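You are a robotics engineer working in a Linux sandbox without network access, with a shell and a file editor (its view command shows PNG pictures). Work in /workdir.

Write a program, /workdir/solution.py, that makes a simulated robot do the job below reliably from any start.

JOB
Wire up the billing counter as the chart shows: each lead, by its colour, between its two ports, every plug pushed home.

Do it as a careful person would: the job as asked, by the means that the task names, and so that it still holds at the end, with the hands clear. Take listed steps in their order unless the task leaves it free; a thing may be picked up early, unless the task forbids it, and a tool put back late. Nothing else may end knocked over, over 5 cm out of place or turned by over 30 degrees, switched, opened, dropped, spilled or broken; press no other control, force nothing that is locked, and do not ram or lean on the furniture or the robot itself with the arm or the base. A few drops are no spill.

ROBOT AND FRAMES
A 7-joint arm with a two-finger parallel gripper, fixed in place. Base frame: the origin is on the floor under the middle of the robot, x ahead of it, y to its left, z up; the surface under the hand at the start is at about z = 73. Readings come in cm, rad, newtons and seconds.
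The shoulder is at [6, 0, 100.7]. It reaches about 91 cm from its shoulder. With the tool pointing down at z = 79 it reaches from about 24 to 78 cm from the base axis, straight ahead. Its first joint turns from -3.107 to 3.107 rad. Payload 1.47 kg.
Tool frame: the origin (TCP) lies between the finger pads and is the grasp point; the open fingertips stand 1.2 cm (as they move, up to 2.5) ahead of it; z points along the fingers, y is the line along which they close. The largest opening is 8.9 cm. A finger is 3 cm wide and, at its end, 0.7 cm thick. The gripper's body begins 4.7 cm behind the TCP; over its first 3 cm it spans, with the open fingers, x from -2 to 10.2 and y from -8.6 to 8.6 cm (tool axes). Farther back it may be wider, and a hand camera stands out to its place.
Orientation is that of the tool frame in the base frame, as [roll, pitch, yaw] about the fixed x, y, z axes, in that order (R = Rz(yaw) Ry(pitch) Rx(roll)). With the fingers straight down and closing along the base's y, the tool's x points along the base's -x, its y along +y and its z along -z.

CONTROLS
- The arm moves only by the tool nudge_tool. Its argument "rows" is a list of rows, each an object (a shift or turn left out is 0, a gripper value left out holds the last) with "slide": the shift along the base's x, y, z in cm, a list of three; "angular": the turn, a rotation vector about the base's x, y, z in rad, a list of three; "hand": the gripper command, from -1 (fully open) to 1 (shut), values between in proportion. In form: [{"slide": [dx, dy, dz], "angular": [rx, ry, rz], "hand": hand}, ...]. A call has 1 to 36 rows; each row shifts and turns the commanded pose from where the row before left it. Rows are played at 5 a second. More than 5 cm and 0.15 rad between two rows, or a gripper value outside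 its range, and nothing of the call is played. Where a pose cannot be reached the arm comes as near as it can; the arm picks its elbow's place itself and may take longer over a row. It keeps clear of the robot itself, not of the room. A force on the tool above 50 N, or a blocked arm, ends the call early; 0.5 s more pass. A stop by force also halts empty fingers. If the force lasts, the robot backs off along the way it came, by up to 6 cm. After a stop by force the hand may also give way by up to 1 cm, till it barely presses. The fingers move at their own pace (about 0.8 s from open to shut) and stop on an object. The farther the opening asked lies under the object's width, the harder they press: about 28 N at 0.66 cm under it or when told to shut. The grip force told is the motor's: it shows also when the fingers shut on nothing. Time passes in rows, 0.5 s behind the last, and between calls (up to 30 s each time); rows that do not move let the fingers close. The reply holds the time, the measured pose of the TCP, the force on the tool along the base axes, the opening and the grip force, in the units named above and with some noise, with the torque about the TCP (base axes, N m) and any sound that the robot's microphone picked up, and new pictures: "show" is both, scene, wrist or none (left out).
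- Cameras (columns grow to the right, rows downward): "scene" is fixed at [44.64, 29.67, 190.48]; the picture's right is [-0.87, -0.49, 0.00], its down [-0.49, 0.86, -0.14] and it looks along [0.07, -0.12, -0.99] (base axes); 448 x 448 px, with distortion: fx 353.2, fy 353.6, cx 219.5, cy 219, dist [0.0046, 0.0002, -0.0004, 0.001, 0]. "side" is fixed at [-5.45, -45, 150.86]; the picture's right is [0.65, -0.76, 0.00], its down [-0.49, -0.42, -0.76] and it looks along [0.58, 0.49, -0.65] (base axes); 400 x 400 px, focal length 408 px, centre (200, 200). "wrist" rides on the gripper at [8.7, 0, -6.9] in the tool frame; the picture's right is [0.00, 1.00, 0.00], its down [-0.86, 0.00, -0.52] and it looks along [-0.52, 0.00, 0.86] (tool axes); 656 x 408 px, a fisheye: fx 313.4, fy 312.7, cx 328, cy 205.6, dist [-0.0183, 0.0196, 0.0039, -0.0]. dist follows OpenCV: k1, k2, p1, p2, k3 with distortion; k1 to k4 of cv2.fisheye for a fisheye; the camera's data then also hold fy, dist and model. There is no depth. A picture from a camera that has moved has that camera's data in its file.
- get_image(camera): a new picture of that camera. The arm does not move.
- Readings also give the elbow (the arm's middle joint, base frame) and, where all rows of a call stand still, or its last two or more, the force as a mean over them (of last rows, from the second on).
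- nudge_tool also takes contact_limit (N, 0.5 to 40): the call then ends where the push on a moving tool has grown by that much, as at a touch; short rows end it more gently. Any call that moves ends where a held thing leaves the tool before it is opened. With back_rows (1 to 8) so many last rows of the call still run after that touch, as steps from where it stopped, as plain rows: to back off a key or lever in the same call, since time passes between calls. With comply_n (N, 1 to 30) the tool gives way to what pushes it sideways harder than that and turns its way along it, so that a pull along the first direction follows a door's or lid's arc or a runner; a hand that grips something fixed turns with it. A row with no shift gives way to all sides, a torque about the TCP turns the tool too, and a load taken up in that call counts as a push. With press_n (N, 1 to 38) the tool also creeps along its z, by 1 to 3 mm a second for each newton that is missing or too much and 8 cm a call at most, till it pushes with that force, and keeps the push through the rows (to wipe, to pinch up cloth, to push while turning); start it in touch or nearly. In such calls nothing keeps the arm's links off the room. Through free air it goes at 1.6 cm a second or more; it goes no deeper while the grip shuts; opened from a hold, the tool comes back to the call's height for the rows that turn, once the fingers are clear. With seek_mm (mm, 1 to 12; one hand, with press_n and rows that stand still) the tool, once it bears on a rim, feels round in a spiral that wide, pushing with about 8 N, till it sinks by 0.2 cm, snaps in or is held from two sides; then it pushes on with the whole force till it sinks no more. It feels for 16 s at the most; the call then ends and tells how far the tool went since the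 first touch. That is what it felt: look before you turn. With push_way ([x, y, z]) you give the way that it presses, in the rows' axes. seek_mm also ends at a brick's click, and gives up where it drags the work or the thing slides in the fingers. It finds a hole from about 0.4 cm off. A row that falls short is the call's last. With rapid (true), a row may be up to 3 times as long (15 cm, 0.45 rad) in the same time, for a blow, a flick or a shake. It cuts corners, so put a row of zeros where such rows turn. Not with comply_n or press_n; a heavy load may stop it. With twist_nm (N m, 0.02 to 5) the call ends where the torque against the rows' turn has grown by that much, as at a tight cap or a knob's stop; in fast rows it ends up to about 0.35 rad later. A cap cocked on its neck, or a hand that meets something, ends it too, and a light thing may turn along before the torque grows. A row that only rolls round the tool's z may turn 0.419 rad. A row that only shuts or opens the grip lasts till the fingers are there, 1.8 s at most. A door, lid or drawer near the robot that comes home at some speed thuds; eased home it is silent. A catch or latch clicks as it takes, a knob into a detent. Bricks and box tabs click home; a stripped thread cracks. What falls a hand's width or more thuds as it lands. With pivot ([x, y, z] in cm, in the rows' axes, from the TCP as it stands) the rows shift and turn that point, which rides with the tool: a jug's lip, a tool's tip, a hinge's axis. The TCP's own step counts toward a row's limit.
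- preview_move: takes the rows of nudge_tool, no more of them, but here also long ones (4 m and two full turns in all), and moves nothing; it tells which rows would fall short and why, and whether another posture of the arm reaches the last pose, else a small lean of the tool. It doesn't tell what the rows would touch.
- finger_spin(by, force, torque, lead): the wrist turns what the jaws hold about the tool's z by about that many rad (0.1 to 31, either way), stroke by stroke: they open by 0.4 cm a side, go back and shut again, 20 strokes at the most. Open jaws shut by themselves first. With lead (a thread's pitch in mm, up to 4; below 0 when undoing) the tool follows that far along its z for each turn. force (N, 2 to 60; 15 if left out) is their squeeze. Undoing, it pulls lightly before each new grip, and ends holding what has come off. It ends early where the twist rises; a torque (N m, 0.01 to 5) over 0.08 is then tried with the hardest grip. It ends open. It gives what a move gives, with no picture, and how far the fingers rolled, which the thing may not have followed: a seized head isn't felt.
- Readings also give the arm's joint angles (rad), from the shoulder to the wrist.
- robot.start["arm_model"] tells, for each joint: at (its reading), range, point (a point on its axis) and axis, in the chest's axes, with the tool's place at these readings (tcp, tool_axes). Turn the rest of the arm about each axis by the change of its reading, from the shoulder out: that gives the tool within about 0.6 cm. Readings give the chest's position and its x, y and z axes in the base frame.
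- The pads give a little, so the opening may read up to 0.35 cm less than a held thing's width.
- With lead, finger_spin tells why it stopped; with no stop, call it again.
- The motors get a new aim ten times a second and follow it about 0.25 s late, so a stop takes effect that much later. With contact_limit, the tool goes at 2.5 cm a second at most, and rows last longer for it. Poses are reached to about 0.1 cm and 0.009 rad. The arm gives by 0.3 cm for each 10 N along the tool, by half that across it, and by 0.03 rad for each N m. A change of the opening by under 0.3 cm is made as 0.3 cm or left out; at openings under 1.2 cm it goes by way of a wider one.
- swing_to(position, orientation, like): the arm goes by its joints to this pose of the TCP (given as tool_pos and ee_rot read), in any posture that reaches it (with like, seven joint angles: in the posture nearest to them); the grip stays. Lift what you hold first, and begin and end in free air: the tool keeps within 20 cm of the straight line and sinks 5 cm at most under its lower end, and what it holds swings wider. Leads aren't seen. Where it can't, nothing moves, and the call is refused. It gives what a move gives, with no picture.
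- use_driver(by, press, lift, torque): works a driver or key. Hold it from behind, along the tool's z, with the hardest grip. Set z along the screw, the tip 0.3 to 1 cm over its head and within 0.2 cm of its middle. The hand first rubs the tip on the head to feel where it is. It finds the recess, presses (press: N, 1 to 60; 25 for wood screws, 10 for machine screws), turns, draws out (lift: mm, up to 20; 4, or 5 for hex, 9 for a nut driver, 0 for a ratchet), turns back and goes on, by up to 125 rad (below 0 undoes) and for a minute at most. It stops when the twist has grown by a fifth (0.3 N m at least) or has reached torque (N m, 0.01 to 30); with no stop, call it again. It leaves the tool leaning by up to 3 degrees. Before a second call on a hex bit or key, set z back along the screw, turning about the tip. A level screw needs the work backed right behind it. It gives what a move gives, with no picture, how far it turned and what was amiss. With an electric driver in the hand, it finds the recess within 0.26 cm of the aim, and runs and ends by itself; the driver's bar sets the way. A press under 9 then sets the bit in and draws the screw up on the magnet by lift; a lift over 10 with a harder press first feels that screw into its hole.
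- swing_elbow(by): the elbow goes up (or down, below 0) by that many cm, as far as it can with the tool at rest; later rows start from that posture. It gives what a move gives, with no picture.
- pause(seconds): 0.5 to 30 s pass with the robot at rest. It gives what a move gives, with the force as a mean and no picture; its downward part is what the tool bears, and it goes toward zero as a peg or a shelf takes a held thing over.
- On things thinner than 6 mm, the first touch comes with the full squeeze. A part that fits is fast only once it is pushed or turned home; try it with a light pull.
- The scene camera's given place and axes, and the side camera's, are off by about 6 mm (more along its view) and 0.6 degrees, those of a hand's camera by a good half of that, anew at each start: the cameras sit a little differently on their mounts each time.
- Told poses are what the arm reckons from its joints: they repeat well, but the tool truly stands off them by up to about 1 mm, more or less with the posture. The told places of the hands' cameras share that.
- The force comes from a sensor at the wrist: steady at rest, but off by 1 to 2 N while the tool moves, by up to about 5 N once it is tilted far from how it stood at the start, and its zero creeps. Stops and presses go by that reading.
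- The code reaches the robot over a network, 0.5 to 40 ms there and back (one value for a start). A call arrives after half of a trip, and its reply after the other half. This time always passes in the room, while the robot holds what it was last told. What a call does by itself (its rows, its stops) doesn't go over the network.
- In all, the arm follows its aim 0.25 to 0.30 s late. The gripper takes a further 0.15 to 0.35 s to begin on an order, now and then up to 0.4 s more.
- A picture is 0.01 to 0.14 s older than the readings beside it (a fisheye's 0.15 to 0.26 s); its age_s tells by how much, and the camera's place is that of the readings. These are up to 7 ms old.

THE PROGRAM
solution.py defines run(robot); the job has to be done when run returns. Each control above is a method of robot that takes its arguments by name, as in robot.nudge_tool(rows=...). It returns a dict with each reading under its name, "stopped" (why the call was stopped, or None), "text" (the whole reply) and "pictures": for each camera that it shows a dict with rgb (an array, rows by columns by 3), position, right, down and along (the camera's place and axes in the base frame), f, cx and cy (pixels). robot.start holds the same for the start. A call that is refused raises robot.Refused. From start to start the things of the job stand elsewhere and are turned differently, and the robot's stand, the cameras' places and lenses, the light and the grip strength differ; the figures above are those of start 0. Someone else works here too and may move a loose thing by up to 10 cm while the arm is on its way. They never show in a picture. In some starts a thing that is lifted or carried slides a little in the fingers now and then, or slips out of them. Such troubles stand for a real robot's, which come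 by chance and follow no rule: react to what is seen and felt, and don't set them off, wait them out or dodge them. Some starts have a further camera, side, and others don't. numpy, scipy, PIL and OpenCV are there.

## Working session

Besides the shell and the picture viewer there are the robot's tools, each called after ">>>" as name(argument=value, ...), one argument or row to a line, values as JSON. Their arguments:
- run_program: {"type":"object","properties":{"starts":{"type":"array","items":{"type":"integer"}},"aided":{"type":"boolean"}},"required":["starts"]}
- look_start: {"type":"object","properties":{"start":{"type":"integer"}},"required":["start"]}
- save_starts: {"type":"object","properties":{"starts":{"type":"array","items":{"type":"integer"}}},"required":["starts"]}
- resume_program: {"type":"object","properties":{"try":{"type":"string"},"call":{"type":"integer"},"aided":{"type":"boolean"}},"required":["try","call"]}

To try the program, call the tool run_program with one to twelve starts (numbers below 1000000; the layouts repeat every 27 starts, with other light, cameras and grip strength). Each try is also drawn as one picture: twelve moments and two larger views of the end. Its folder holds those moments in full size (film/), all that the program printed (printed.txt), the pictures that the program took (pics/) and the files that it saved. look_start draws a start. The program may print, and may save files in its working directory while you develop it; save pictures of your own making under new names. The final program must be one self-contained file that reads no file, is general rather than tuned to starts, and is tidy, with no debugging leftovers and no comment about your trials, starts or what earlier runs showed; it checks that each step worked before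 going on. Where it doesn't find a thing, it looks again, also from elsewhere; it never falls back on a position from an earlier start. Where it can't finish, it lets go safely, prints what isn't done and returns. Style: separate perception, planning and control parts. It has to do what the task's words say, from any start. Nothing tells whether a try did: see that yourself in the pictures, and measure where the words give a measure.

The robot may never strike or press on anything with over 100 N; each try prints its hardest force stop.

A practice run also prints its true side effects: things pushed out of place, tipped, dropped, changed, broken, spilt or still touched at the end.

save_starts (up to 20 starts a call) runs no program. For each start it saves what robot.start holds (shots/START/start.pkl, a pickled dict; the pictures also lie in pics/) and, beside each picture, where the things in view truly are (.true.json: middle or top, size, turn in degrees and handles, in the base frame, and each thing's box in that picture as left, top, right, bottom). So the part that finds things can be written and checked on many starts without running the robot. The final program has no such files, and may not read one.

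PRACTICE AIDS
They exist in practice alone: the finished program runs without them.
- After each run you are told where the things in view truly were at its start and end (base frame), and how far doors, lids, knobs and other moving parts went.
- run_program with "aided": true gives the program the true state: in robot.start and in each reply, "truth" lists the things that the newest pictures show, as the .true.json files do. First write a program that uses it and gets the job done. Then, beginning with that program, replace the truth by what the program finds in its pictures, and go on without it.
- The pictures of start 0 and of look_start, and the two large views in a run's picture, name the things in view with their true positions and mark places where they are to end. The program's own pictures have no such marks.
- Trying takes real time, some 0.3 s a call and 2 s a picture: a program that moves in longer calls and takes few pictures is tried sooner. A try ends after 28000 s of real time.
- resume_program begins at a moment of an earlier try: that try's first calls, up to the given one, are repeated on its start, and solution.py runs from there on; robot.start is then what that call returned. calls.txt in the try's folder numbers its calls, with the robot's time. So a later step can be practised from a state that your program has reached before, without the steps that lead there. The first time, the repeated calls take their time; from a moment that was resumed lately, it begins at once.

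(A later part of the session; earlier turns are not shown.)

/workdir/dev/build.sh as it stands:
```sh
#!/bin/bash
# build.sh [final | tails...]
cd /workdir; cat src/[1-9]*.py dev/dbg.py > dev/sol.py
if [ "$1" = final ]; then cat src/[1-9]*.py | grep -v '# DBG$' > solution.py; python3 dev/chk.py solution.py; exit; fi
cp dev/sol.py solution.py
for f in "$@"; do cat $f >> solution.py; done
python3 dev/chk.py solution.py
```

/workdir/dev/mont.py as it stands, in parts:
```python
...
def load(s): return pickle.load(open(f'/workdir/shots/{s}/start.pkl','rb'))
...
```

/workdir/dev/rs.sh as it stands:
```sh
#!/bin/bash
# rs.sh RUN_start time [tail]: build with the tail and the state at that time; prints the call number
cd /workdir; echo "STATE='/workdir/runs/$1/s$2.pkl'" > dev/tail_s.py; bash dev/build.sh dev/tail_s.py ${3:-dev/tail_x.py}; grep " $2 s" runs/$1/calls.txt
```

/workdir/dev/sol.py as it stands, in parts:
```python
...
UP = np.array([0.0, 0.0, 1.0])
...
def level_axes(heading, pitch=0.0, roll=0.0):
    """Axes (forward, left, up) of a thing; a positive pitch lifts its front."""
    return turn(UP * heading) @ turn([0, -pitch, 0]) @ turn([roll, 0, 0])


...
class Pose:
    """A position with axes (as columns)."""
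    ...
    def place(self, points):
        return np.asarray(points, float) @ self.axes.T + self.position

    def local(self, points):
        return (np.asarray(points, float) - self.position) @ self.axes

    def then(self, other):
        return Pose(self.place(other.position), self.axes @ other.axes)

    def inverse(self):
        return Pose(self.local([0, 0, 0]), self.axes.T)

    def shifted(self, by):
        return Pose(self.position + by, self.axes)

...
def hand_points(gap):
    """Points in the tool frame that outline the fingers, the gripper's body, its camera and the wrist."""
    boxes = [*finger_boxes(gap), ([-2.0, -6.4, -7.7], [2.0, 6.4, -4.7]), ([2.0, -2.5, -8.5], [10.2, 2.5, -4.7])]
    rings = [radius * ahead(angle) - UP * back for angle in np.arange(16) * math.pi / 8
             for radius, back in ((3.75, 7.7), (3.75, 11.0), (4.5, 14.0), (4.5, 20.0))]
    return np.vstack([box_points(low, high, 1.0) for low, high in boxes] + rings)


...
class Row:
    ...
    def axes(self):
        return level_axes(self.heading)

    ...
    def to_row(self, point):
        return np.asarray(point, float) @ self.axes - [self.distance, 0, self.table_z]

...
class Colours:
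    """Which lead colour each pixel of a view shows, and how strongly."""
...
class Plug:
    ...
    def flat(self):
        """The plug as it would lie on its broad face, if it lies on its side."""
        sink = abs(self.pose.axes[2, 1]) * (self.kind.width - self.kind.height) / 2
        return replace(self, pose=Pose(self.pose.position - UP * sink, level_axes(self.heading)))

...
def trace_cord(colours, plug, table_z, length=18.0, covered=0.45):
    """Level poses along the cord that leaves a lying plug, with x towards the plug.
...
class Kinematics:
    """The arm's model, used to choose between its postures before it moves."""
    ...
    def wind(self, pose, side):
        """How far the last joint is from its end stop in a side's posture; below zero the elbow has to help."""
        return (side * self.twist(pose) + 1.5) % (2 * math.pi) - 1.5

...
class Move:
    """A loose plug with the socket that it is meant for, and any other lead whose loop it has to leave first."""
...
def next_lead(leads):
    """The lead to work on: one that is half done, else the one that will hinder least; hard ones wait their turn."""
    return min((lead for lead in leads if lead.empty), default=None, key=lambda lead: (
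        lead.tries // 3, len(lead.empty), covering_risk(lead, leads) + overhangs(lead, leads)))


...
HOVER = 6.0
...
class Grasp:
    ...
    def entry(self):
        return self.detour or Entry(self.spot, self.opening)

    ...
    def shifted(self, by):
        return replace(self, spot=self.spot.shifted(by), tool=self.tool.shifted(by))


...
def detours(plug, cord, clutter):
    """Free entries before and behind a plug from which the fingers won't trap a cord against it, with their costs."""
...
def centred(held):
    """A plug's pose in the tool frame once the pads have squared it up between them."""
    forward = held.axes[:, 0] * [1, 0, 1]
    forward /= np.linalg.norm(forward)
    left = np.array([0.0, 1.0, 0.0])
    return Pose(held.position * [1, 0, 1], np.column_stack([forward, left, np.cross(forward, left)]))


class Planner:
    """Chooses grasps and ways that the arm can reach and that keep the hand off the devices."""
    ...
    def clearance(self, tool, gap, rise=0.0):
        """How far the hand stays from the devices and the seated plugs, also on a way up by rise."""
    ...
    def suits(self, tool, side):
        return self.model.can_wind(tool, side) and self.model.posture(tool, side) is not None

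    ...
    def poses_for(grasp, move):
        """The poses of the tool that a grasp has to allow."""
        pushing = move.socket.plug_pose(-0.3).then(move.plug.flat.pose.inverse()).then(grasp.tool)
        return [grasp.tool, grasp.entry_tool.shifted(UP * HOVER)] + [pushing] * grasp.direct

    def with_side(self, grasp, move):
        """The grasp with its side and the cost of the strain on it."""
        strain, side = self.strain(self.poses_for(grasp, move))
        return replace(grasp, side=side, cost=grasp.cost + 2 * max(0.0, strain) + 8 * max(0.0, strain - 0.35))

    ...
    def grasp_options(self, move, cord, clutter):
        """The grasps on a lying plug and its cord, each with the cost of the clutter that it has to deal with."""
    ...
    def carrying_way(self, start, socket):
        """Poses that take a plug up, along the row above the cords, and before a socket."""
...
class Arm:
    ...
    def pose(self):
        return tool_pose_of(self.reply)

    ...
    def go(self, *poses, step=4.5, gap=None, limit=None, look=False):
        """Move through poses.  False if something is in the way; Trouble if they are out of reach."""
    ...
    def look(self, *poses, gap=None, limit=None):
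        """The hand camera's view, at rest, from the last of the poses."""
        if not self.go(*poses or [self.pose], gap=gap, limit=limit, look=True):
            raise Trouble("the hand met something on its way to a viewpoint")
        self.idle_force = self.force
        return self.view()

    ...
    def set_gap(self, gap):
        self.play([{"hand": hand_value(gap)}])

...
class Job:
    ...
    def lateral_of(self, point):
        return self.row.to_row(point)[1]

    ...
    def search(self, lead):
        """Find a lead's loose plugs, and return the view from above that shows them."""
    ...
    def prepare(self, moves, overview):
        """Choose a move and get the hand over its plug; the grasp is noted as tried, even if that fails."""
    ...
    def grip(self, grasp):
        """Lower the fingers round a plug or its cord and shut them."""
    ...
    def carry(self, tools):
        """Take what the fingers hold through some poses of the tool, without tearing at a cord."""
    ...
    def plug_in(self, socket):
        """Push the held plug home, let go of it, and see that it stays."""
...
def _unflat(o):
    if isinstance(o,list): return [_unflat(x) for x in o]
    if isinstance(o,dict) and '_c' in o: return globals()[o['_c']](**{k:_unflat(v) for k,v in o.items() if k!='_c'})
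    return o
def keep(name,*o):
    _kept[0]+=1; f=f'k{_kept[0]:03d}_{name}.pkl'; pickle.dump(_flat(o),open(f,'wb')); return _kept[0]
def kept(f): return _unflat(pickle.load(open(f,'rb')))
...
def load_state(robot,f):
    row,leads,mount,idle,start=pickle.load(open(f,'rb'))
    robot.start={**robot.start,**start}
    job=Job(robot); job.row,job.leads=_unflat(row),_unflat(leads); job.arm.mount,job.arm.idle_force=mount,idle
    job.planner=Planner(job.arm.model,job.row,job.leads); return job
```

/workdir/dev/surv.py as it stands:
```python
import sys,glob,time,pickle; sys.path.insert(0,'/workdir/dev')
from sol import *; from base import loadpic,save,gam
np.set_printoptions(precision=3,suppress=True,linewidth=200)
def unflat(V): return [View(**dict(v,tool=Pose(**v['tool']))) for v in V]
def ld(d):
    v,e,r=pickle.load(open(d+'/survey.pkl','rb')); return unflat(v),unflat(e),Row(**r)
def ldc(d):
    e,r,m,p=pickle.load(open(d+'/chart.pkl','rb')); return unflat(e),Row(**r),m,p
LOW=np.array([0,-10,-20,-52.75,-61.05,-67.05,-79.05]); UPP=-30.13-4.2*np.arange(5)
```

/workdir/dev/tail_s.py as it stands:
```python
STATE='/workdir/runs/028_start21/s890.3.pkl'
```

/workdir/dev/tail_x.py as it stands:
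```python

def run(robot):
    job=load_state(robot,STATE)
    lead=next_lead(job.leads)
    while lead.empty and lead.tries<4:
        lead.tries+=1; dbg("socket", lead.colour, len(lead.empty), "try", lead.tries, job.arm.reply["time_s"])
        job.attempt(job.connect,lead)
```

```bash
cd /workdir; d=$(ls -d runs/029*); python3 dev/sm.py 029; grep -v "^   " $d/log.txt | sed 's/  */ /g' | cut -c1-150; ls $d | grep "^k"
```

```text
21  ye~{pull [4. 1. 1.]}!(caught on something) ye~ ye.21+ 
socket yellow 1 try 1 890.3
 plug [-6.23 57.95] 1.23 0.86 cord 36 -> 45 ASIDE cost 14.0 at -12.5 w0.4 o1.6 side -1 tilt 0.00 k 1
 plug [-6.19 58. ] 1.23 0.87 cord 36 -> 45 ASIDE cost 13.4 at -10.5 w0.4 o1.6 side -1 tilt 0.00 k 2
 aside to [-14. 50.67] 0.75 cost 18.3 turn -0.48
NOTE pull [4. 1. 1.]
TROUBLE the lead caught on something
socket yellow 1 try 2 936.0
 plug [-6.52 57.6 ] 1.26 0.87 cord 36 -> 45 ASIDE cost 13.6 at -11.5 w0.4 o1.6 side -1 tilt 0.00 k 3
 plug [-6.48 57.65] 1.26 0.87 cord 36 -> 45 ASIDE cost 13.6 at -11.5 w0.4 o1.6 side -1 tilt 0.00 k 4
 aside to [-11. 43.67] 1.26 cost 15.5 turn 0.02
socket yellow 1 try 3 991.0
 plug [-10.02 43.04] 1.13 0.91 cord 36 -> 45 direct cost 2.7 at -0.6 w1.7 o3.3 side 1 tilt 0.25 k 6
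 plug [-10.03 43.14] 1.12 0.91 cord 36 -> 45 direct cost 2.6 at -0.6 w1.7 o3.3 side 1 tilt 0.25 k 7
 held [ 0.06 -0. ] drop 0.00 pitch 0.00 fit 0.81 port [-0.01 0.05] 0.88 k 8
 out [ 0.42 -0.04 -0.1 ] [-8.2 -0.2 1.4] 
 out [ 0.42 -0.04 -0.1 ] [-8.2 -0.2 1.4] 
 out [-0.08 -0.02 -0.1 ] [-20.5 -1.2 1.7] SNAP
 out [-0.08 -0.02 -0.1 ] [-20.5 -1.2 1.7] SNAP
 seated -0.01 0.91 yellow 0.0 k 9
k001_plug.pkl
k002_plug.pkl
k003_plug.pkl
k004_plug.pkl
k005_aside.pkl
k006_plug.pkl
k007_plug.pkl
k008_held.pkl
k009_seated.pkl
```

```bash
cd /workdir; cat > dev/tail_r.py <<'E'

def roll_over(self, plug, grasp, angle, higher=0.7):
    a=self.arm; gap=a.gap
    if higher:
        a.set_gap(gap+0.7); a.go(a.pose.shifted(UP*higher)); a.set_gap(0.0); print('regrip',a.gap)
    axis=Pose(np.array([*plug.pose.position[:2], self.row.table_z+plug.kind.width/2]), level_axes(plug.heading))
    held=axis.inverse().then(a.pose); opening=a.gap+0.8
    tool=Pose(axis.position, level_axes(plug.heading,0,angle)).then(held)
    lowest=min(tool.place(hand_points(opening))[:,2].min(), axis.position[2]-1.15)
    tool=tool.shifted(UP*(self.row.table_z+0.15-lowest))
    print('lift',self.row.table_z+0.15-lowest,'clear',self.planner.clearance(tool,opening))
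    a.go(a.pose.shifted(UP*2.0),limit=6)
    print(a.go(tool.shifted(UP*2.0),limit=6), a.go(tool,step=0.5,limit=4), a.joints)
    keep('rolled',a.look())
    a.set_gap(opening)
    a.go(a.pose.shifted(-3*a.pose.axes[:,2]),step=0.6,limit=5)
    keep('released',a.look())
    a.go(grasp.tool.shifted(UP*HOVER),limit=5)
    keep('after',a.look(gap=3.5))

def run(robot):
    job=load_state(robot,STATE)
    lead=next_lead(job.leads)
    for n in range(3):
        overview=job.search(lead); lead.grasps=[]
        plug=min(lead.loose,key=lambda p:job.lateral_of(p.pose.position))
        move,grasp=job.prepare([Move(lead,plug,lead.sockets[1])],overview)
        try: job.grip(grasp); ok=True
        except Trouble as t: print(t); ok=False
        print('gap',job.arm.gap,grasp.direct,grasp.detour is not None, job.row.to_row(move.plug.pose.position))
        if ok:
            start = move.plug.flat.pose
            held = centred(job.arm.pose.inverse().then(start))
            job.carry([pose.then(held.inverse()) for pose in job.planner.carrying_way(start, move.socket)])
            move.socket.held = held
            job.plug_in(move.socket); print('in'); return
        roll_over(job,move.plug,grasp,ANGLE)
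E
echo "ANGLE=0.9" >> dev/tail_r.py; bash dev/rs.sh 028_start24 478.5 dev/tail_r.py; cd dev; cat > t_gr.py <<'E'
from surv import *
import pickle,sys
# t_gr.py RUN_start state k : why direct grasps are not taken
class R: start={}
def job_of(path):
    row,leads,mount,idle,start=pickle.load(open(path,'rb')); import sol
    row,leads=sol._unflat(row),sol._unflat(leads); return Planner(Kinematics(start),row,leads)
if __name__=='__main__':
    pl=job_of(sys.argv[1]); v,plug,g,clutter=kept(glob.glob(sys.argv[2]+'*')[0])
    lead=[l for l in pl.leads if l.colour==plug.colour][0]; cord=trace_cord(Colours(v),plug,73.0)
    print([(plug.pose.local(e.spot.position)[0].round(1),round(c,1)) for e,c in detours(plug,cord,clutter)])
    for s in lead.empty:
        m=Move(lead,plug,s)
        for g in sorted((pl.with_side(g,m) for g in pl.grasp_options(m,cord,clutter) if g.direct),key=lambda g:g.cost)[:8]:
            print(round(g.cost,1),g.side,round(math.acos(-g.tool.axes[2,2]),2),g.opening,g.detour and plug.pose.local(g.entry.spot.position)[0].round(1),[round(pl.clearance(t,g.opening,15),2) for t in (g.tool,g.entry_tool)],[(round(pl.model.wind(t,g.side),2),pl.suits(t,g.side)) for t in pl.poses_for(g,m)])
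E
python3 t_gr.py ../runs/028_start21/s890.3.pkl ../runs/029_start21/k002
```

```text
168 478.5 s nudge_tool
[(np.float64(1.2), np.float64(1.9)), (np.float64(2.2), np.float64(2.2)), (np.float64(3.2), np.float64(2.5)), (np.float64(4.8), np.float64(2.9))]
2.7 1 0.25 3.3 None [np.float64(-0.26), np.float64(-0.26)] [(-0.32, True), (-0.32, True), (0.75, True)]
3.0 1 0.34 3.3 None [np.float64(-0.26), np.float64(-0.26)] [(-0.32, True), (-0.32, True), (0.75, True)]
3.2 1 0.25 3.3 None [np.float64(-0.21), np.float64(-0.21)] [(-0.32, True), (-0.32, True), (0.75, True)]
3.3 1 0.43 3.3 None [np.float64(-0.18), np.float64(-0.18)] [(-0.32, True), (-0.32, True), (0.75, True)]
3.3 1 0.25 2.6 None [np.float64(-0.07), np.float64(-0.07)] [(-0.32, True), (-0.32, True), (0.75, True)]
3.4 1 0.34 3.3 None [np.float64(-0.13), np.float64(-0.13)] [(-0.32, True), (-0.32, True), (0.75, True)]
3.6 1 0.52 3.3 None [np.float64(-0.12), np.float64(-0.12)] [(-0.32, True), (-0.32, True), (0.75, True)]
3.6 1 0.34 2.6 None [np.float64(-0.05), np.float64(-0.05)] [(-0.32, True), (-0.32, True), (0.75, True)]
```

>>> resume_program(
  try="028_start24",
  call=168,
)

```text
start 24: the program ran to its end; ended at 621 s after 49 calls; force stops 0; side effects: none; picture: runs/030_start24/film.png
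truly, at the start (base frame, cm): yellow lead middle [50.1, 26.2, 73.4]; yellow plug middle [59.9, 36.6, 73.7], turned -57.0 degrees; yellow plug middle [63.8, 30.5, 73.7], turned -57.0 degrees; blue lead middle [45.5, 19.4, 73.4]; blue plug middle [59.4, 21.5, 73.7], turned -97.0 degrees; blue plug middle [58.6, 14.3, 73.6], turned -96.0 degrees; purple lead middle [44.1, -1.1, 73.3]; purple plug middle [56.0, 6.5, 73.6], turned -72.0 degrees; purple plug middle [58.2, -0.3, 73.6], turned -72.0 degrees; green lead middle [46.7, -14.8, 73.4]; green plug middle [58.1, -7.0, 73.7], turned -64.0 degrees; green plug middle [61.3, -13.5, 73.7], turned -64.0 degrees; red lead middle [31.8, -16.9, 73.1]; red plug middle [45.8, -15.2, 73.7], turned -98.0 degrees; red plug middle [44.8, -22.4, 73.7], turned -98.0 degrees; orange lead middle [48.9, -32.1, 73.3]
truly, at the end (base frame, cm): yellow lead middle [53.7, 12.1, 76.9]; yellow plug middle [54.1, 30.9, 74.0], turned 173.0 degrees; yellow plug middle [65.1, 0.2, 83.4], turned 90.0 degrees; blue lead middle [54.6, 18.3, 76.5]; blue plug middle [64.9, 34.5, 77.0], turned -89.0 degrees; blue plug middle [64.9, 4.4, 83.3], turned -91.0 degrees; purple lead middle [52.6, 4.3, 76.7]; purple plug middle [64.9, 14.5, 77.0], turned -90.0 degrees; purple plug middle [64.9, -4.0, 83.3], turned -90.0 degrees; green lead middle [46.7, -14.8, 73.4]; green plug middle [58.1, -7.0, 73.7], turned -64.0 degrees; green plug middle [61.3, -13.5, 73.7], turned -64.0 degrees; red lead middle [31.8, -16.9, 73.1]; red plug middle [45.8, -15.2, 73.7], turned -98.0 degrees; red plug middle [44.8, -22.4, 73.7], turned -98.0 degrees; orange lead middle [48.9, -32.1, 73.3]
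the fingers did not close on the plug as planned
gap 1.54 True False [-3.64 27.34  0.75]
regrip 1.54
lift 0.6185106696977982 clear -4.593861791175797
False False [0.03 0.79 0.22 1.59 0.81 0.96 2.33]
gap 1.66 True False [-3.2  28.11  0.75]
in
```

```bash
cd /workdir; ls; wc -l src/*; cat dev/build.sh; cat dev/tail_r.py
```

```text
dev
pics
runs
shots
solution.py
src
start0
tmp
  234 src/1_geometry.py
  570 src/2_perception.py
  577 src/3_planning.py
  156 src/4_control.py
  489 src/5_job.py
 2026 total
#!/bin/bash
# build.sh [final | tails...]
cd /workdir; cat src/[1-9]*.py dev/dbg.py > dev/sol.py
if [ "$1" = final ]; then cat src/[1-9]*.py | grep -v '# DBG$' > solution.py; python3 dev/chk.py solution.py; exit; fi
cp dev/sol.py solution.py
for f in "$@"; do cat $f >> solution.py; done
python3 dev/chk.py solution.py

def roll_over(self, plug, grasp, angle, higher=0.7):
    a=self.arm; gap=a.gap
    if higher:
        a.set_gap(gap+0.7); a.go(a.pose.shifted(UP*higher)); a.set_gap(0.0); print('regrip',a.gap)
    axis=Pose(np.array([*plug.pose.position[:2], self.row.table_z+plug.kind.width/2]), level_axes(plug.heading))
    held=axis.inverse().then(a.pose); opening=a.gap+0.8
    tool=Pose(axis.position, level_axes(plug.heading,0,angle)).then(held)
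    lowest=min(tool.place(hand_points(opening))[:,2].min(), axis.position[2]-1.15)
    tool=tool.shifted(UP*(self.row.table_z+0.15-lowest))
    print('lift',self.row.table_z+0.15-lowest,'clear',self.planner.clearance(tool,opening))
    a.go(a.pose.shifted(UP*2.0),limit=6)
    print(a.go(tool.shifted(UP*2.0),limit=6), a.go(tool,step=0.5,limit=4), a.joints)
    keep('rolled',a.look())
    a.set_gap(opening)
    a.go(a.pose.shifted(-3*a.pose.axes[:,2]),step=0.6,limit=5)
    keep('released',a.look())
    a.go(grasp.tool.shifted(UP*HOVER),limit=5)
    keep('after',a.look(gap=3.5))

def run(robot):
    job=load_state(robot,STATE)
    lead=next_lead(job.leads)
    for n in range(3):
        overview=job.search(lead); lead.grasps=[]
        plug=min(lead.loose,key=lambda p:job.lateral_of(p.pose.position))
        move,grasp=job.prepare([Move(lead,plug,lead.sockets[1])],overview)
        try: job.grip(grasp); ok=True
        except Trouble as t: print(t); ok=False
        print('gap',job.arm.gap,grasp.direct,grasp.detour is not None, job.row.to_row(move.plug.pose.position))
        if ok:
            start = move.plug.flat.pose
            held = centred(job.arm.pose.inverse().then(start))
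            job.carry([pose.then(held.inverse()) for pose in job.planner.carrying_way(start, move.socket)])
            move.socket.held = held
            job.plug_in(move.socket); print('in'); return
        roll_over(job,move.plug,grasp,ANGLE)
ANGLE=0.9
```

```bash
cd /workdir; cat src/1_geometry.py src/2_perception.py
```

```text
"""Wire up the billing counter as its chart shows.

Lengths are in cm, angles in rad and forces in N.  The file has five parts:
geometry, perception, planning, control and the job itself.
"""
import itertools
import math
from dataclasses import dataclass, field, replace
from functools import partial

import cv2
import numpy as np
from scipy import ndimage
from scipy.optimize import least_squares
from scipy.spatial.transform import Rotation

# =============================================================================
# Geometry: frames, cameras and the shapes of the hand and the plugs
# =============================================================================

UP = np.array([0.0, 0.0, 1.0])
NOMINAL_TABLE_Z = 73.0
FULL_GAP = 8.9
FINGER_HALF_WIDTH = 1.5
BODY_LENGTH = 3.0
BOOT_LENGTH = 1.0
CORD_RADIUS = 0.2
CORD_LENGTH = 45.0


class Trouble(Exception):
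    """A step did not work; the message says which."""


@dataclass(frozen=True)
class Kind:
    """A type of connector: its plug's body and nose, and its port's opening."""
    name: str
    width: float
    height: float
    nose: float
    opening: tuple
    round: bool = False


KINDS = (
    Kind("video", 2.2, 1.3, 0.9, (1.50, 0.55)),
    Kind("USB", 1.8, 1.2, 0.9, (1.30, 0.55)),
    Kind("modular", 1.7, 1.5, 1.3, (1.27, 0.87)),
    Kind("DC", 1.4, 1.4, 1.0, (0.65, 0.65), round=True),
)


def wrap(angle):
    return (angle + math.pi) % (2 * math.pi) - math.pi


def turn(rotation_vector):
    return cv2.Rodrigues(np.asarray(rotation_vector, float))[0]


def ahead(heading):
    return np.array([math.cos(heading), math.sin(heading), 0.0])


def leftward(heading):
    return ahead(heading + math.pi / 2)


def heading_of(vector):
    return math.atan2(vector[1], vector[0])


def level_axes(heading, pitch=0.0, roll=0.0):
    """Axes (forward, left, up) of a thing; a positive pitch lifts its front."""
    return turn(UP * heading) @ turn([0, -pitch, 0]) @ turn([roll, 0, 0])


@dataclass(frozen=True, eq=False)
class Pose:
    """A position with axes (as columns)."""
    position: np.ndarray
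    axes: np.ndarray

    def place(self, points):
        return np.asarray(points, float) @ self.axes.T + self.position

    def local(self, points):
        return (np.asarray(points, float) - self.position) @ self.axes

    def then(self, other):
        return Pose(self.place(other.position), self.axes @ other.axes)

    def inverse(self):
        return Pose(self.local([0, 0, 0]), self.axes.T)

    def shifted(self, by):
        return Pose(self.position + by, self.axes)

    def gap_to(self, other):
        """The shift and the turn, about the base's axes, that lead to another pose."""
        return other.position - self.position, Rotation.from_matrix(other.axes @ self.axes.T).as_rotvec()


def along(start, poses, step, step_turn=0.13):
    """Evenly spaced poses on straight lines from start through the given ones."""
    path = []
    for pose in poses:
        shift, rotation = start.gap_to(pose)
        count = max(1, math.ceil(np.linalg.norm(shift) / step), math.ceil(np.linalg.norm(rotation) / step_turn))
        path += [Pose(start.position + shift * part, turn(rotation * part) @ start.axes)
                 for part in np.arange(1, count + 1) / count]
        start = pose
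    return path


def tool_axes(heading, tilt, roll=0.0):
    """The tool's axes with the fingers down, tilted forward, the camera behind."""
    return level_axes(heading, 0.0, roll) @ turn([0, -tilt, 0]) @ np.diag([-1.0, 1.0, -1.0])


def fingertip_depth(gap):
    """How far the fingertips stand ahead of the TCP; the fingers ride on links."""
    return math.sqrt(5.5 ** 2 - (gap / 2 - 0.9) ** 2) - 2.99


def finger_boxes(gap):
    """Boxes (low corner, high corner) in the tool frame that hold both fingers."""
    tip, half = fingertip_depth(gap), gap / 2
    boxes = []
    for width, near, far, top, foot in ((1.5, 0.0, 0.6, 1.8, 0.0), (1.5, 0.0, 1.25, 4.0, 1.8),
                                        (1.8, 0.3, 1.9, 5.4, 4.1), (1.5, 0.3, 3.4, 7.5, 5.4)):
        boxes.append(([-width, half + near, tip - top], [width, half + far, tip - foot]))
        boxes.append(([-width, -half - far, tip - top], [width, -half - near, tip - foot]))
    return np.array(boxes)


def box_points(low, high, spacing):
    """A grid of points that fills a box, its faces included."""
    axes = [np.linspace(a, b, int((b - a) / spacing) + 2) for a, b in zip(low, high)]
    return np.stack(np.meshgrid(*axes), -1).reshape(-1, 3)


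def hand_points(gap):
    """Points in the tool frame that outline the fingers, the gripper's body, its camera and the wrist."""
    boxes = [*finger_boxes(gap), ([-2.0, -6.4, -7.7], [2.0, 6.4, -4.7]), ([2.0, -2.5, -8.5], [10.2, 2.5, -4.7])]
    rings = [radius * ahead(angle) - UP * back for angle in np.arange(16) * math.pi / 8
             for radius, back in ((3.75, 7.7), (3.75, 11.0), (4.5, 14.0), (4.5, 20.0))]
    return np.vstack([box_points(low, high, 1.0) for low, high in boxes] + rings)


@dataclass(frozen=True)
class Row:
    """The plane of the devices' fronts.  Its coordinates are (into it, left, height)."""
    heading: float
    distance: float
    table_z: float = NOMINAL_TABLE_Z

    @property
    def axes(self):
        return level_axes(self.heading)

    def to_base(self, point):
        return (np.asarray(point, float) + [self.distance, 0, self.table_z]) @ self.axes.T

    def to_row(self, point):
        return np.asarray(point, float) @ self.axes - [self.distance, 0, self.table_z]

    def tool_pose(self, point, tilt=0.0, heading=0.0, roll=0.0):
        return Pose(self.to_base(point), tool_axes(self.heading + heading, tilt, roll))


@dataclass(frozen=True)
class View:
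    """A picture with its camera and, for the hand's camera, the state of the hand."""
    rgb: np.ndarray
    position: np.ndarray
    axes: np.ndarray
    focal: np.ndarray
    centre: np.ndarray
    distortion: np.ndarray
    fisheye: bool
    tool: Pose = None
    gap: float = None

    @classmethod
    def of(cls, picture, tool=None, gap=None):
        axes = np.column_stack([picture["right"], picture["down"], picture["along"]])
        return cls(picture["rgb"], np.array(picture["position"], float),
                   Rotation.from_matrix(axes).as_matrix(),
                   np.array([picture["f"], picture.get("fy", picture["f"])]),
                   np.array([picture["cx"], picture["cy"]]),
                   np.array(picture.get("dist", np.zeros(5)), float),
                   picture.get("model") == "fisheye", tool, gap)

    def mounted(self, error):
        """The view with its camera shifted and turned by error, in its own axes."""
        return replace(self, position=self.position + self.axes @ error[:3],
                       axes=self.axes @ turn(error[3:]))

    def _stretch(self, square):
        k = self.distortion
        if self.fisheye:
            return 1 + square * (k[0] + square * (k[1] + square * (k[2] + square * k[3])))
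        return 1 + square * (k[0] + square * k[1])

    def project(self, points):
        local = (np.asarray(points, float) - self.position) @ self.axes
        side = np.hypot(local[..., 0], local[..., 1]) + 1e-9
        angle = np.minimum(np.arctan2(side, local[..., 2]), 1.5)
        radius = angle if self.fisheye else np.tan(angle)
        scale = radius * self._stretch(radius ** 2) / side
        return local[..., :2] * scale[..., None] * self.focal + self.centre

    def rays(self, pixels):
        flat = (np.asarray(pixels, float) - self.centre) / self.focal
        seen = np.linalg.norm(flat, axis=-1) + 1e-9
        radius = seen
        for _ in range(6):
            radius = seen / self._stretch(radius ** 2)
        angle = radius if self.fisheye else np.arctan(radius)
        across = flat * (np.sin(angle) / seen)[..., None]
        return np.concatenate([across, np.cos(angle)[..., None]], -1) @ self.axes.T

    def sample(self, image, points):
        """The values of a picture-sized image where a 2-D array of points is seen."""
        pixels = self.project(points).astype(np.float32)
        return cv2.remap(image, pixels[..., 0], pixels[..., 1], cv2.INTER_LINEAR)


def plane_grid(origin, right, down, size, step):
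    """Points of a plane, as rows by columns, from its top left corner."""
    columns, rows = (np.arange(round(length / step) + 1) * step for length in size)
    return origin + rows[:, None, None] * down + columns[None, :, None] * right


# =============================================================================
# Perception: colours, the row of devices, its ports, the chart and the plugs
# =============================================================================

HUES = {"red": 359, "orange": 25, "yellow": 48, "green": 143, "blue": 222, "purple": 263}


def grey(view):
    return view.rgb.astype(np.float32).mean(2)


def blur(image, sigma):
    return cv2.GaussianBlur(image, (0, 0), sigma)


def open_pixels(view, margin=4):
    """1 where the picture shows the room, 0 on the fingers and outside the lens."""
    height, width = view.rgb.shape[:2]
    mask = np.zeros((height, width), np.uint8)
    mask[1:-1, 1:-1] = 1
    if view.fisheye:
        columns, rows = np.meshgrid(np.arange(width), np.arange(height))
        mask[np.hypot(columns - view.centre[0], rows - view.centre[1]) > 1.04 * view.focal[0]] = 0
    if view.tool:
        for low, high in finger_boxes(view.gap):
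            pixels = view.project(view.tool.place(box_points(low, high, 1.0)))
            cv2.fillConvexPoly(mask, cv2.convexHull(np.round(pixels).astype(np.int32)), 0)
    return cv2.erode(mask, np.ones((2 * margin + 1,) * 2, np.uint8)).astype(np.float32)


def balanced(view):
    """The picture divided by its white, which is taken from its grey parts."""
    image = view.rgb.astype(np.float32)
    pixels = blur(image, 1.5)[::4, ::4].reshape(-1, 3)
    top = pixels.max(1)
    plain = pixels[(top - pixels.min(1) < 0.25 * top) & (top > 30) & (top < 245)]
    bright = plain[plain.sum(1) >= np.median(plain.sum(1))]
    return image / np.median(bright, axis=0)


class Colours:
    """Which lead colour each pixel of a view shows, and how strongly."""

    def __init__(self, view):
        self.view = view
        self.image = balanced(view)
        hue, saturation, value = cv2.split(cv2.cvtColor(blur(self.image, 1.0), cv2.COLOR_RGB2HSV))
        apart = np.abs((hue[..., None] - np.float32(list(HUES.values())) + 180) % 360 - 180)
        vivid = (saturation > 0.28) & (saturation * value > 0.08) & (apart.min(2) < 24)
        self.index = np.where(vivid, apart.argmin(2), -1)
        self.chroma = np.ptp(blur(self.image, 0.6), axis=2)
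        self.open = open_pixels(view)

    def mask(self, colour):
        return np.float32(self.index == list(HUES).index(colour))

    def others(self, colour):
        return np.float32(self.index >= 0) - self.mask(colour)

    def cover(self, colour):
        """How much of each pixel the colour covers, from 0 to 1."""
        chroma = self.chroma * cv2.dilate(self.mask(colour), np.ones((3, 3))) * (1 - self.others(colour))
        full = np.maximum(blur(cv2.dilate(blur(chroma, 0.7), np.ones((5, 5))), 0.7), 0.1)
        return np.clip(2 * chroma / full - 0.5, 0, 1)


# --- the row of devices ------------------------------------------------------

def find_row(views, shoulder):
    """The line where the light counter meets the dark devices, and the middle of it."""
    step, reach = 0.5, 100.0
    corner = np.array([shoulder[0] - reach, shoulder[1] - reach, NOMINAL_TABLE_Z])
    grid = plane_grid(corner, ahead(0), leftward(0), (2 * reach, 2 * reach), step)
    edges = []
    for view in views:
        light = view.sample(blur(balanced(view).max(2), 0.7), grid)
        known = cv2.erode(view.sample(open_pixels(view), grid), np.ones((5, 5))) > 0.99
        level = blur(np.log(light + 0.05), 1.0)
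        down, right = np.gradient(level)
        rows, columns = np.nonzero(known & (np.hypot(down, right) > 0.06))
        fall = -np.column_stack([right[rows, columns], down[rows, columns]])
        fall /= np.linalg.norm(fall, axis=1, keepdims=True)

        def beside(distance):
            where = [rows + fall[:, 1] * distance / step, columns + fall[:, 0] * distance / step]
            return ndimage.map_coordinates(light, where, order=1)

        counter = np.min([beside(-d) for d in (1.5, 3.0)], axis=0)
        device = np.max([beside(d) for d in (1.5, 2.5, 3.5)], axis=0)
        keep = (counter > 0.55) & (device < 0.62 * counter)
        edges.append(np.column_stack([grid[rows, columns, :2], fall])[keep])
    edges = np.vstack(edges)
    best = None
    for heading in np.radians(np.arange(-120, 120, 1.0)):
        forward = ahead(heading)[:2]
        points = edges[edges[:, 2:] @ forward > 0.95, :2]
        depth = (points - shoulder[:2]) @ forward
        votes = np.convolve(np.histogram(depth, np.arange(38, 78, 0.5))[0], np.ones(4), "same")
        if best is None or votes.max() > best[0]:
            best = votes.max(), heading, points[np.abs(depth - 38 - 0.5 * votes.argmax()) < 1.5]
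    votes, heading, points = best
    if votes < 100:
        return None
    middle = np.median(points @ leftward(heading)[:2])
    return Row(heading, float(np.median(points @ ahead(heading)[:2]))), float(middle)


# --- labels and ports ----------------------------------------------------------

FACE_STEP = 0.04
LABEL_RISE = 2.1
PATCH_HALF = (2.0, 2.0)


@dataclass(frozen=True, eq=False)
class Port:
    """A port's centre, the look of it and its label, and how well each kind's outline fits it."""
    centre: np.ndarray
    patch: np.ndarray
    outlines: np.ndarray

    @property
    def anchor(self):
        return self.centre + UP * LABEL_RISE / 2


def face_grid(row, middle, half):
    """Points of an upright window on the devices' fronts, as seen from before them."""
    left = leftward(row.heading)
    return plane_grid(middle + half[0] * left + half[1] * UP, -left, -UP, 2 * np.array(half), FACE_STEP)


def face_detail(view, grid, margin=3):
    """The fine detail that a view shows in a window, and where the window is visible."""
    image, seen = view.sample(grey(view), grid), view.sample(open_pixels(view, margin), grid) > 0.99
    weight = seen.astype(np.float32)
    fine, coarse = (blur(image * weight, sigma) / (blur(weight, sigma) + 1e-6) for sigma in (1.2, 7.0))
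    return (fine - coarse) / (coarse + 10) * weight, weight


def face_window(width, height):
    return round(width / FACE_STEP), round(height / FACE_STEP)


def find_labels(view, row):
    """Places near the camera where a word stands over a port: (clearness, point midway between them)."""
    grid = face_grid(row, row.to_base([0, row.to_row(view.position)[1], 9.5]), (18.0, 6.5))
    detail, seen = face_detail(view, grid)
    down, right = np.gradient(cv2.blur(detail, face_window(0.04, 0.28)))
    strokes = np.minimum(*(cv2.blur(np.maximum(sign * right, 0), face_window(0.84, 0.76)) for sign in (1, -1)))
< truncated lines 387-508 >
...rness, anchor in find_labels(view, row)]
    chosen = []
    for _, source, anchor in sorted(seeds, key=lambda seed: -seed[0]):
        if all(np.linalg.norm(anchor - other) > 2.8 for _, other in chosen):
            chosen.append((source, anchor))
    sources, points = np.array([source for source, _ in chosen]), np.array([anchor for _, anchor in chosen])
    for reach in (1.6, 0.6):
        views = [view.mounted(mount) for view in raw_views]
        tracks = [track(views, row, source, anchor, reach) for source, anchor in zip(sources, points)]
        kept = [index for index, pixels in enumerate(tracks) if len(pixels) >= 2]
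        if len(kept) < 4:
            raise Trouble("too few port labels were seen")
        points, mount = adjust(raw_views, [tracks[index] for index in kept], points[kept], mount)
        row, on_front = fit_front(points, row)
        sources, points = sources[kept][on_front], points[on_front]
    views, ports = [view.mounted(mount) for view in raw_views], []
    for anchor in row.to_base(row.to_row(points) * [0, 1, 1]):
        offset, outlines = find_opening(fuse_patch(views, row, anchor))
        centre = anchor - offset[0] * leftward(row.heading) - offset[1] * UP
        if outlines.max() > 0.02 and all(np.linalg.norm(centre - port.centre) > 3.3 for port in ports):
            ports.append(Port(centre, fuse_patch(views, row, centre + UP * LABEL_RISE / 2), outlines))
    return row, ports, mount


# --- the chart -------------------------------------------------------------------

CHART_STEP = 0.1


def read_chart(view, row):
    """The colours of the chart's sockets, as (upper tier, lower tier) from left to right, or None."""
    corner = row.to_base([20.0, row.to_row(view.position)[1] + 36.0, 50.0])
    grid = plane_grid(corner, -leftward(row.heading), -UP, (72.0, 30.0), CHART_STEP)
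    colours = Colours(view)
    paper = cv2.blur(view.sample(np.float32(colours.image.min(2) > 0.45), grid), (41, 41)) > 0.3
    sockets = []
    for colour in HUES:
        strength = colours.chroma * colours.mask(colour) * colours.open
        bulk = cv2.blur(view.sample(strength, grid), (17, 11)) * paper
        least, ends = max(0.05, 0.6 * bulk.max()), []
        while len(ends) < 2 and bulk.max() > least:
            down, right = np.unravel_index(bulk.argmax(), bulk.shape)
            ends.append((right, down, colour))
            cv2.circle(bulk, (int(right), int(down)), 25, 0, -1)
        if len(ends) == 1:
            return None
        sockets += ends
    if not sockets:
        return None
    heights = np.array([down for _, down, _ in sockets]) * CHART_STEP
    upper, lower = heights < heights.min() + 1.2, heights > heights.max() - 1.2
    if np.any(upper == lower):
        return None
    return tuple([colour for _, _, colour in sorted(itertools.compress(sockets, tier))] for tier in (upper, lower))


# --- plugs -------------------------------------------------------------------------

EDGE_RADIUS = 0.16
CLUTTER_STEP = 0.22


@dataclass(frozen=True, eq=False)
class Plug:
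    """A plug; its pose lies in the middle of its body, with x towards the nose."""
    colour: str
    kind: Kind
    pose: Pose
    fit: float = 1.0

    @property
    def heading(self):
        return heading_of(self.pose.axes[:, 0])

    @property
    def flat(self):
        """The plug as it would lie on its broad face, if it lies on its side."""
        sink = abs(self.pose.axes[2, 1]) * (self.kind.width - self.kind.height) / 2
        return replace(self, pose=Pose(self.pose.position - UP * sink, level_axes(self.heading)))

    def corners(self, margin=0.0):
        half = np.array([BODY_LENGTH, self.kind.width, self.kind.height]) / 2 + margin
        return self.pose.place(half * np.array(list(itertools.product((-1, 1), repeat=3))))


def segment_distance(points, start, end):
    """How far 2-D points are from a segment, and how far along it they lie (0 to 1)."""
    run, offset = end - start, points - start
    part = np.clip(offset @ run / (run @ run + 1e-12), 0, 1)
    return np.hypot(offset[:, 0] - part * run[0], offset[:, 1] - part * run[1]), part


class Window:
    """The part of a view around a plug, flattened, to compare the plug's colour with its model."""

    def __init__(self, colours, plug, gripped=False):
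        view, sight = colours.view, plug.pose.position - colours.view.position
        distance = np.linalg.norm(sight)
        side = np.cross(sight, view.axes[:, 1])
        axes = np.column_stack([side, np.cross(sight, side), sight])
        self.camera = Pose(view.position, axes / np.linalg.norm(axes, axis=0))
        self.step = max(1 / view.focal[0], 0.06 / distance)
        offsets = np.arange(-3.6 / distance, 3.6 / distance, self.step)
        flat = np.stack(np.meshgrid(offsets, offsets), -1)
        rays = self.camera.place(np.dstack([flat, np.ones(flat.shape[:2])]))
        usable = 1 - cv2.dilate(colours.others(plug.colour), np.ones((3, 3)))
        keep = view.sample(usable if gripped else usable * colours.open, rays) > 0.9
        keep &= np.linalg.norm(flat, axis=2) < 3.6 / distance
        self.points = flat[keep].astype(np.float32)
        self.cover = view.sample(colours.cover(plug.colour), rays)[keep]
        self.body_pixels = 4.0 / (distance * self.step) ** 2

    def distance_to(self, plug):
        """How many pixels each point lies outside the outline of the plug's body, boot and first bit of cord."""
        tail = plug.pose.place([[-BODY_LENGTH / 2 - back, 0, 0] for back in (0.0, BOOT_LENGTH - 0.2, BOOT_LENGTH + 0.8)])
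        local = self.camera.local(np.vstack([plug.corners(-EDGE_RADIUS), tail]))
        flat, depth = np.float32(local[:, :2] / local[:, 2:]), local[:, 2]
        hull = cv2.convexHull(flat[:8])[:, 0]
        edges = list(zip(hull, np.roll(hull, -1, 0)))
        inside = np.all([(self.points - a) @ np.float32([a[1] - b[1], b[0] - a[0]]) > 0 for a, b in edges], 0)
        body = np.min([segment_distance(self.points, a, b)[0] for a, b in edges], 0) * ~inside
        boot, part = segment_distance(self.points, flat[8], flat[9])
        cord = segment_distance(self.points, flat[9], flat[10])[0]
        return np.minimum.reduce([body - EDGE_RADIUS / depth[:8].mean(), boot - (0.42 - 0.12 * part) / depth[8],
                                  cord - CORD_RADIUS / depth[9]]) / self.step

    def misfit(self, plug):
        return np.clip(0.5 - self.distance_to(plug) / 2, 0, 1) - self.cover

    def cost(self, plug):
        return float(np.sum(self.misfit(plug) ** 2)) / self.body_pixels

    def shown(self, plug):
        """How much of the colour shows within the plug's outline; a small plug in full view gives about 1."""
        return float(self.cover[self.distance_to(plug) < 0].sum()) / self.body_pixels

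    def agreement(self, plug):
        """1 if the colour fills the plug's outline and nothing around it."""
        distance = self.distance_to(plug)
        near = distance < 0.25 * math.sqrt(self.body_pixels)
        model = np.clip(0.5 - distance / 2, 0, 1)
        return float(1 - np.abs(model - self.cover)[near].sum() / max(model.sum(), self.body_pixels))


def fit_plug(windows, plug, freedom):
    """The pose near a plug's that best matches the windows.

    freedom tells how far the plug may be expected to be shifted along, and turned about, its own axes.
    """
    freedom = np.array(freedom, float)
    free = freedom > 0

    def moved(values):
        change = np.zeros(6)
        change[free] = values * freedom[free]
        return replace(plug, pose=plug.pose.then(Pose(change[:3], turn(change[3:]))))

    def misfit(values):
        return np.concatenate([window.misfit(moved(values - 1)) for window in windows] + [0.7 * (values - 1)])

    best = moved(least_squares(misfit, np.ones(free.sum()), diff_step=0.01, loss="soft_l1", f_scale=0.4,
                               max_nfev=15, ftol=1e-4, xtol=1e-3).x - 1)
    return replace(best, fit=float(np.mean([window.agreement(best) for window in windows])))


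def lying(colour, kind, point, heading, table_z, on_side=False):
    height = table_z + (kind.width if on_side else kind.height) / 2
    return Plug(colour, kind, Pose(np.array([point[0], point[1], height]), level_axes(heading, 0, on_side * math.pi / 2)))


def outline_pixels(view, plug, margin):
    mask = np.zeros(view.rgb.shape[:2], np.float32)
    return cv2.fillConvexPoly(mask, cv2.convexHull(np.round(view.project(plug.corners(margin))).astype(np.int32)), 1)


def trace_cord(colours, plug, table_z, length=18.0, covered=0.45):
    """Level poses along the cord that leaves a lying plug, with x towards the plug.

    covered is how much another colour counts, as the cord may run beneath it.
    """
    cover, step = colours.cover(plug.colour) + covered * colours.others(plug.colour), 0.5
    point, heading = plug.pose.place([-BODY_LENGTH / 2 - BOOT_LENGTH, 0, 0]), plug.heading
    poses = []
    while len(poses) * step < length:
        point[2] = max(point[2] - 0.04, table_z + CORD_RADIUS)
        headings = heading + np.linspace(-0.4, 0.4, 17)
        rays = point - np.array([ahead(each) for each in headings])[:, None] * np.linspace(0.3, 1.8, 9)[:, None]
        support = blur(colours.view.sample(cover, rays).mean(1), 1.5).ravel()
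        if support.max() < 0.35:
            break
        heading = headings[support.argmax()]
        point = point - step * ahead(heading)
        poses.append(Pose(point.copy(), level_axes(heading)))
    return poses


def cord_offset(colours, colour, spot):
    """The shift across a spot to where a view shows a cord of a colour, or None if there is none."""
    across = np.linspace(-1.0, 1.0, 21)
    strip = plane_grid(spot.place([-0.8, across[0], 0]), spot.axes[:, 0], spot.axes[:, 1], (1.6, 2.0), 0.1)
    support = blur(colours.view.sample(colours.cover(colour) * colours.open, strip).mean(1), 1.5).ravel()
    best = np.argmax(support - 0.15 * np.abs(across))
    return across[best] * spot.axes[:, 1] if support[best] > 0.35 else None


def fit_lying(colours, guess, table_z, trust=0.0):
    """The plug that lies near a guess, flat or on its side; trust is how sure it is to point the way of the guess."""
    window = Window(colours, guess)

    def fitted(heading, on_side=False):
        start = lying(guess.colour, guess.kind, guess.pose.position, heading, table_z, on_side)
        return fit_plug([window], start, (1, 1, 0, 0, 0, 0.5))

    def cost(plug):
        return window.cost(plug) - 0.05 * len(trace_cord(colours, plug, table_z, 3.0, covered=0.2))

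    plug, flipped = fitted(guess.heading), fitted(guess.heading + math.pi)
    if cost(flipped) + trust < cost(plug):
        plug = flipped
    if plug.fit < 0.82 and plug.kind.width - plug.kind.height > 0.4:
        standing = fitted(plug.heading, on_side=True)
        if standing.fit > plug.fit + 0.1:
            return standing
    return plug


def find_plugs(colours, row, colour, kind, seated):
    """The loose plugs of one colour that a view shows on the counter, best first."""
    view, step = colours.view, 0.1
    corner = row.to_base([0.5, row.to_row(view.position)[1] + 45.0, 0.8])
    grid = plane_grid(corner, -leftward(row.heading), -ahead(row.heading), (90.0, 45.0), step)
    cover = colours.cover(colour) * colours.open
    uncovered = 1 - 0.7 * blur(view.sample(colours.others(colour), grid), 0.55 / step)
    for plug in seated:
        cover *= 1 - outline_pixels(view, plug, 0.3)
    plugs = []
    for _ in range(4):
        bulk = blur(view.sample(cover, grid), 0.55 / step) / uncovered
        if bulk.max() < 0.55:
            break
        point = grid[np.unravel_index(bulk.argmax(), bulk.shape)]
        guesses = [lying(colour, kind, point, heading, row.table_z) for heading in np.arange(16) * math.pi / 8]
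        guess = min(guesses, key=Window(colours, guesses[0]).cost)
        plug = fit_lying(colours, guess, row.table_z)
        cover *= (1 - outline_pixels(view, plug, 0.3)) * (1 - outline_pixels(view, guess, -0.2))
        if (plug.fit > 0.6 and Window(colours, plug).shown(plug) > 0.3
                and all(np.linalg.norm(plug.pose.position - other.pose.position) > 1.3 for other in plugs)):
            plugs.append(plug)
    return sorted(plugs, key=lambda plug: -plug.fit)


def own_pixels(colours, plug, cord):
    """1 where a view shows a plug and the traced part of its cord."""
    view = colours.view
    mask = outline_pixels(view, plug, 0.25)
    for spot in [plug.pose.shifted(-2.0 * plug.pose.axes[:, 0])] + cord:
        radius = 0.55 * view.focal[0] / np.linalg.norm(spot.position - view.position)
        cv2.circle(mask, np.round(view.project(spot.position)).astype(int).tolist(), round(radius), 1, -1)
    return mask * colours.mask(plug.colour)


def find_clutter(views, plug, cord, table_z):
    """Points over the counter near a plug that other plugs and cords take up.

    A point is taken if all the views that see it show the same colour there.  Where only one view
    sees it, its height can't be told, and what shows is taken to lie on the counter.
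    """
    points = box_points([-18, -10, 0.2], [6, 10, 8.0], CLUTTER_STEP)
    points = Pose(np.array([*plug.pose.position[:2], table_z]), level_axes(plug.heading)).place(points)
    bits, witnesses = np.full(len(points), 255, np.uint8), np.zeros(len(points), int)
    for colours in views:
        image = np.uint8(2.0 ** colours.index * (1 - own_pixels(colours, plug, cord)))  # one bit for each colour
        columns, rows = np.clip(np.round(colours.view.project(points)).astype(int), 0, np.array(image.shape[::-1]) - 1).T
        seen = colours.open[rows, columns] > 0
        bits, witnesses = np.where(seen, bits & image[rows, columns], bits), witnesses + seen
        points, bits, witnesses = points[bits > 0], bits[bits > 0], witnesses[bits > 0]
    return points[(witnesses > 1) | ((witnesses == 1) & (points[:, 2] < table_z + 0.7))]


def find_obstacles(colours, row, plug):
    """Points of the counter round a plug that a view does not show to be bare, but for the plug and its cord."""
    corner = row.to_base([-3.0, row.to_row(plug.pose.position)[1] + 25.0, 0.4])
    grid = plane_grid(corner, -leftward(row.heading), -ahead(row.heading), (50.0, 22.0), 0.2)
    own = own_pixels(colours, plug, trace_cord(colours, plug, row.table_z))
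    bare = colours.view.sample(((colours.index < 0) + own) * colours.open, grid)
    return grid[::2, ::2][cv2.erode(bare, np.ones((2, 2)))[::2, ::2] < 0.5]


def fit_held(colours, plug):
    """Where a plug sits between the fingers, in which it may have slid down or pitched."""
    return fit_plug([Window(colours, plug, gripped=True)], plug, (0, 0.1, 0.3, 0, 0.05, 0))


def fit_seated(colours, plug):
    """How far out of its port a plug seems to stand, and how well the view agrees that it is there."""
    found = fit_plug([Window(colours, plug)], plug, (0.5, 0.1, 0, 0, 0, 0.05))
    return -plug.pose.local(found.pose.position)[0], found.fit
```

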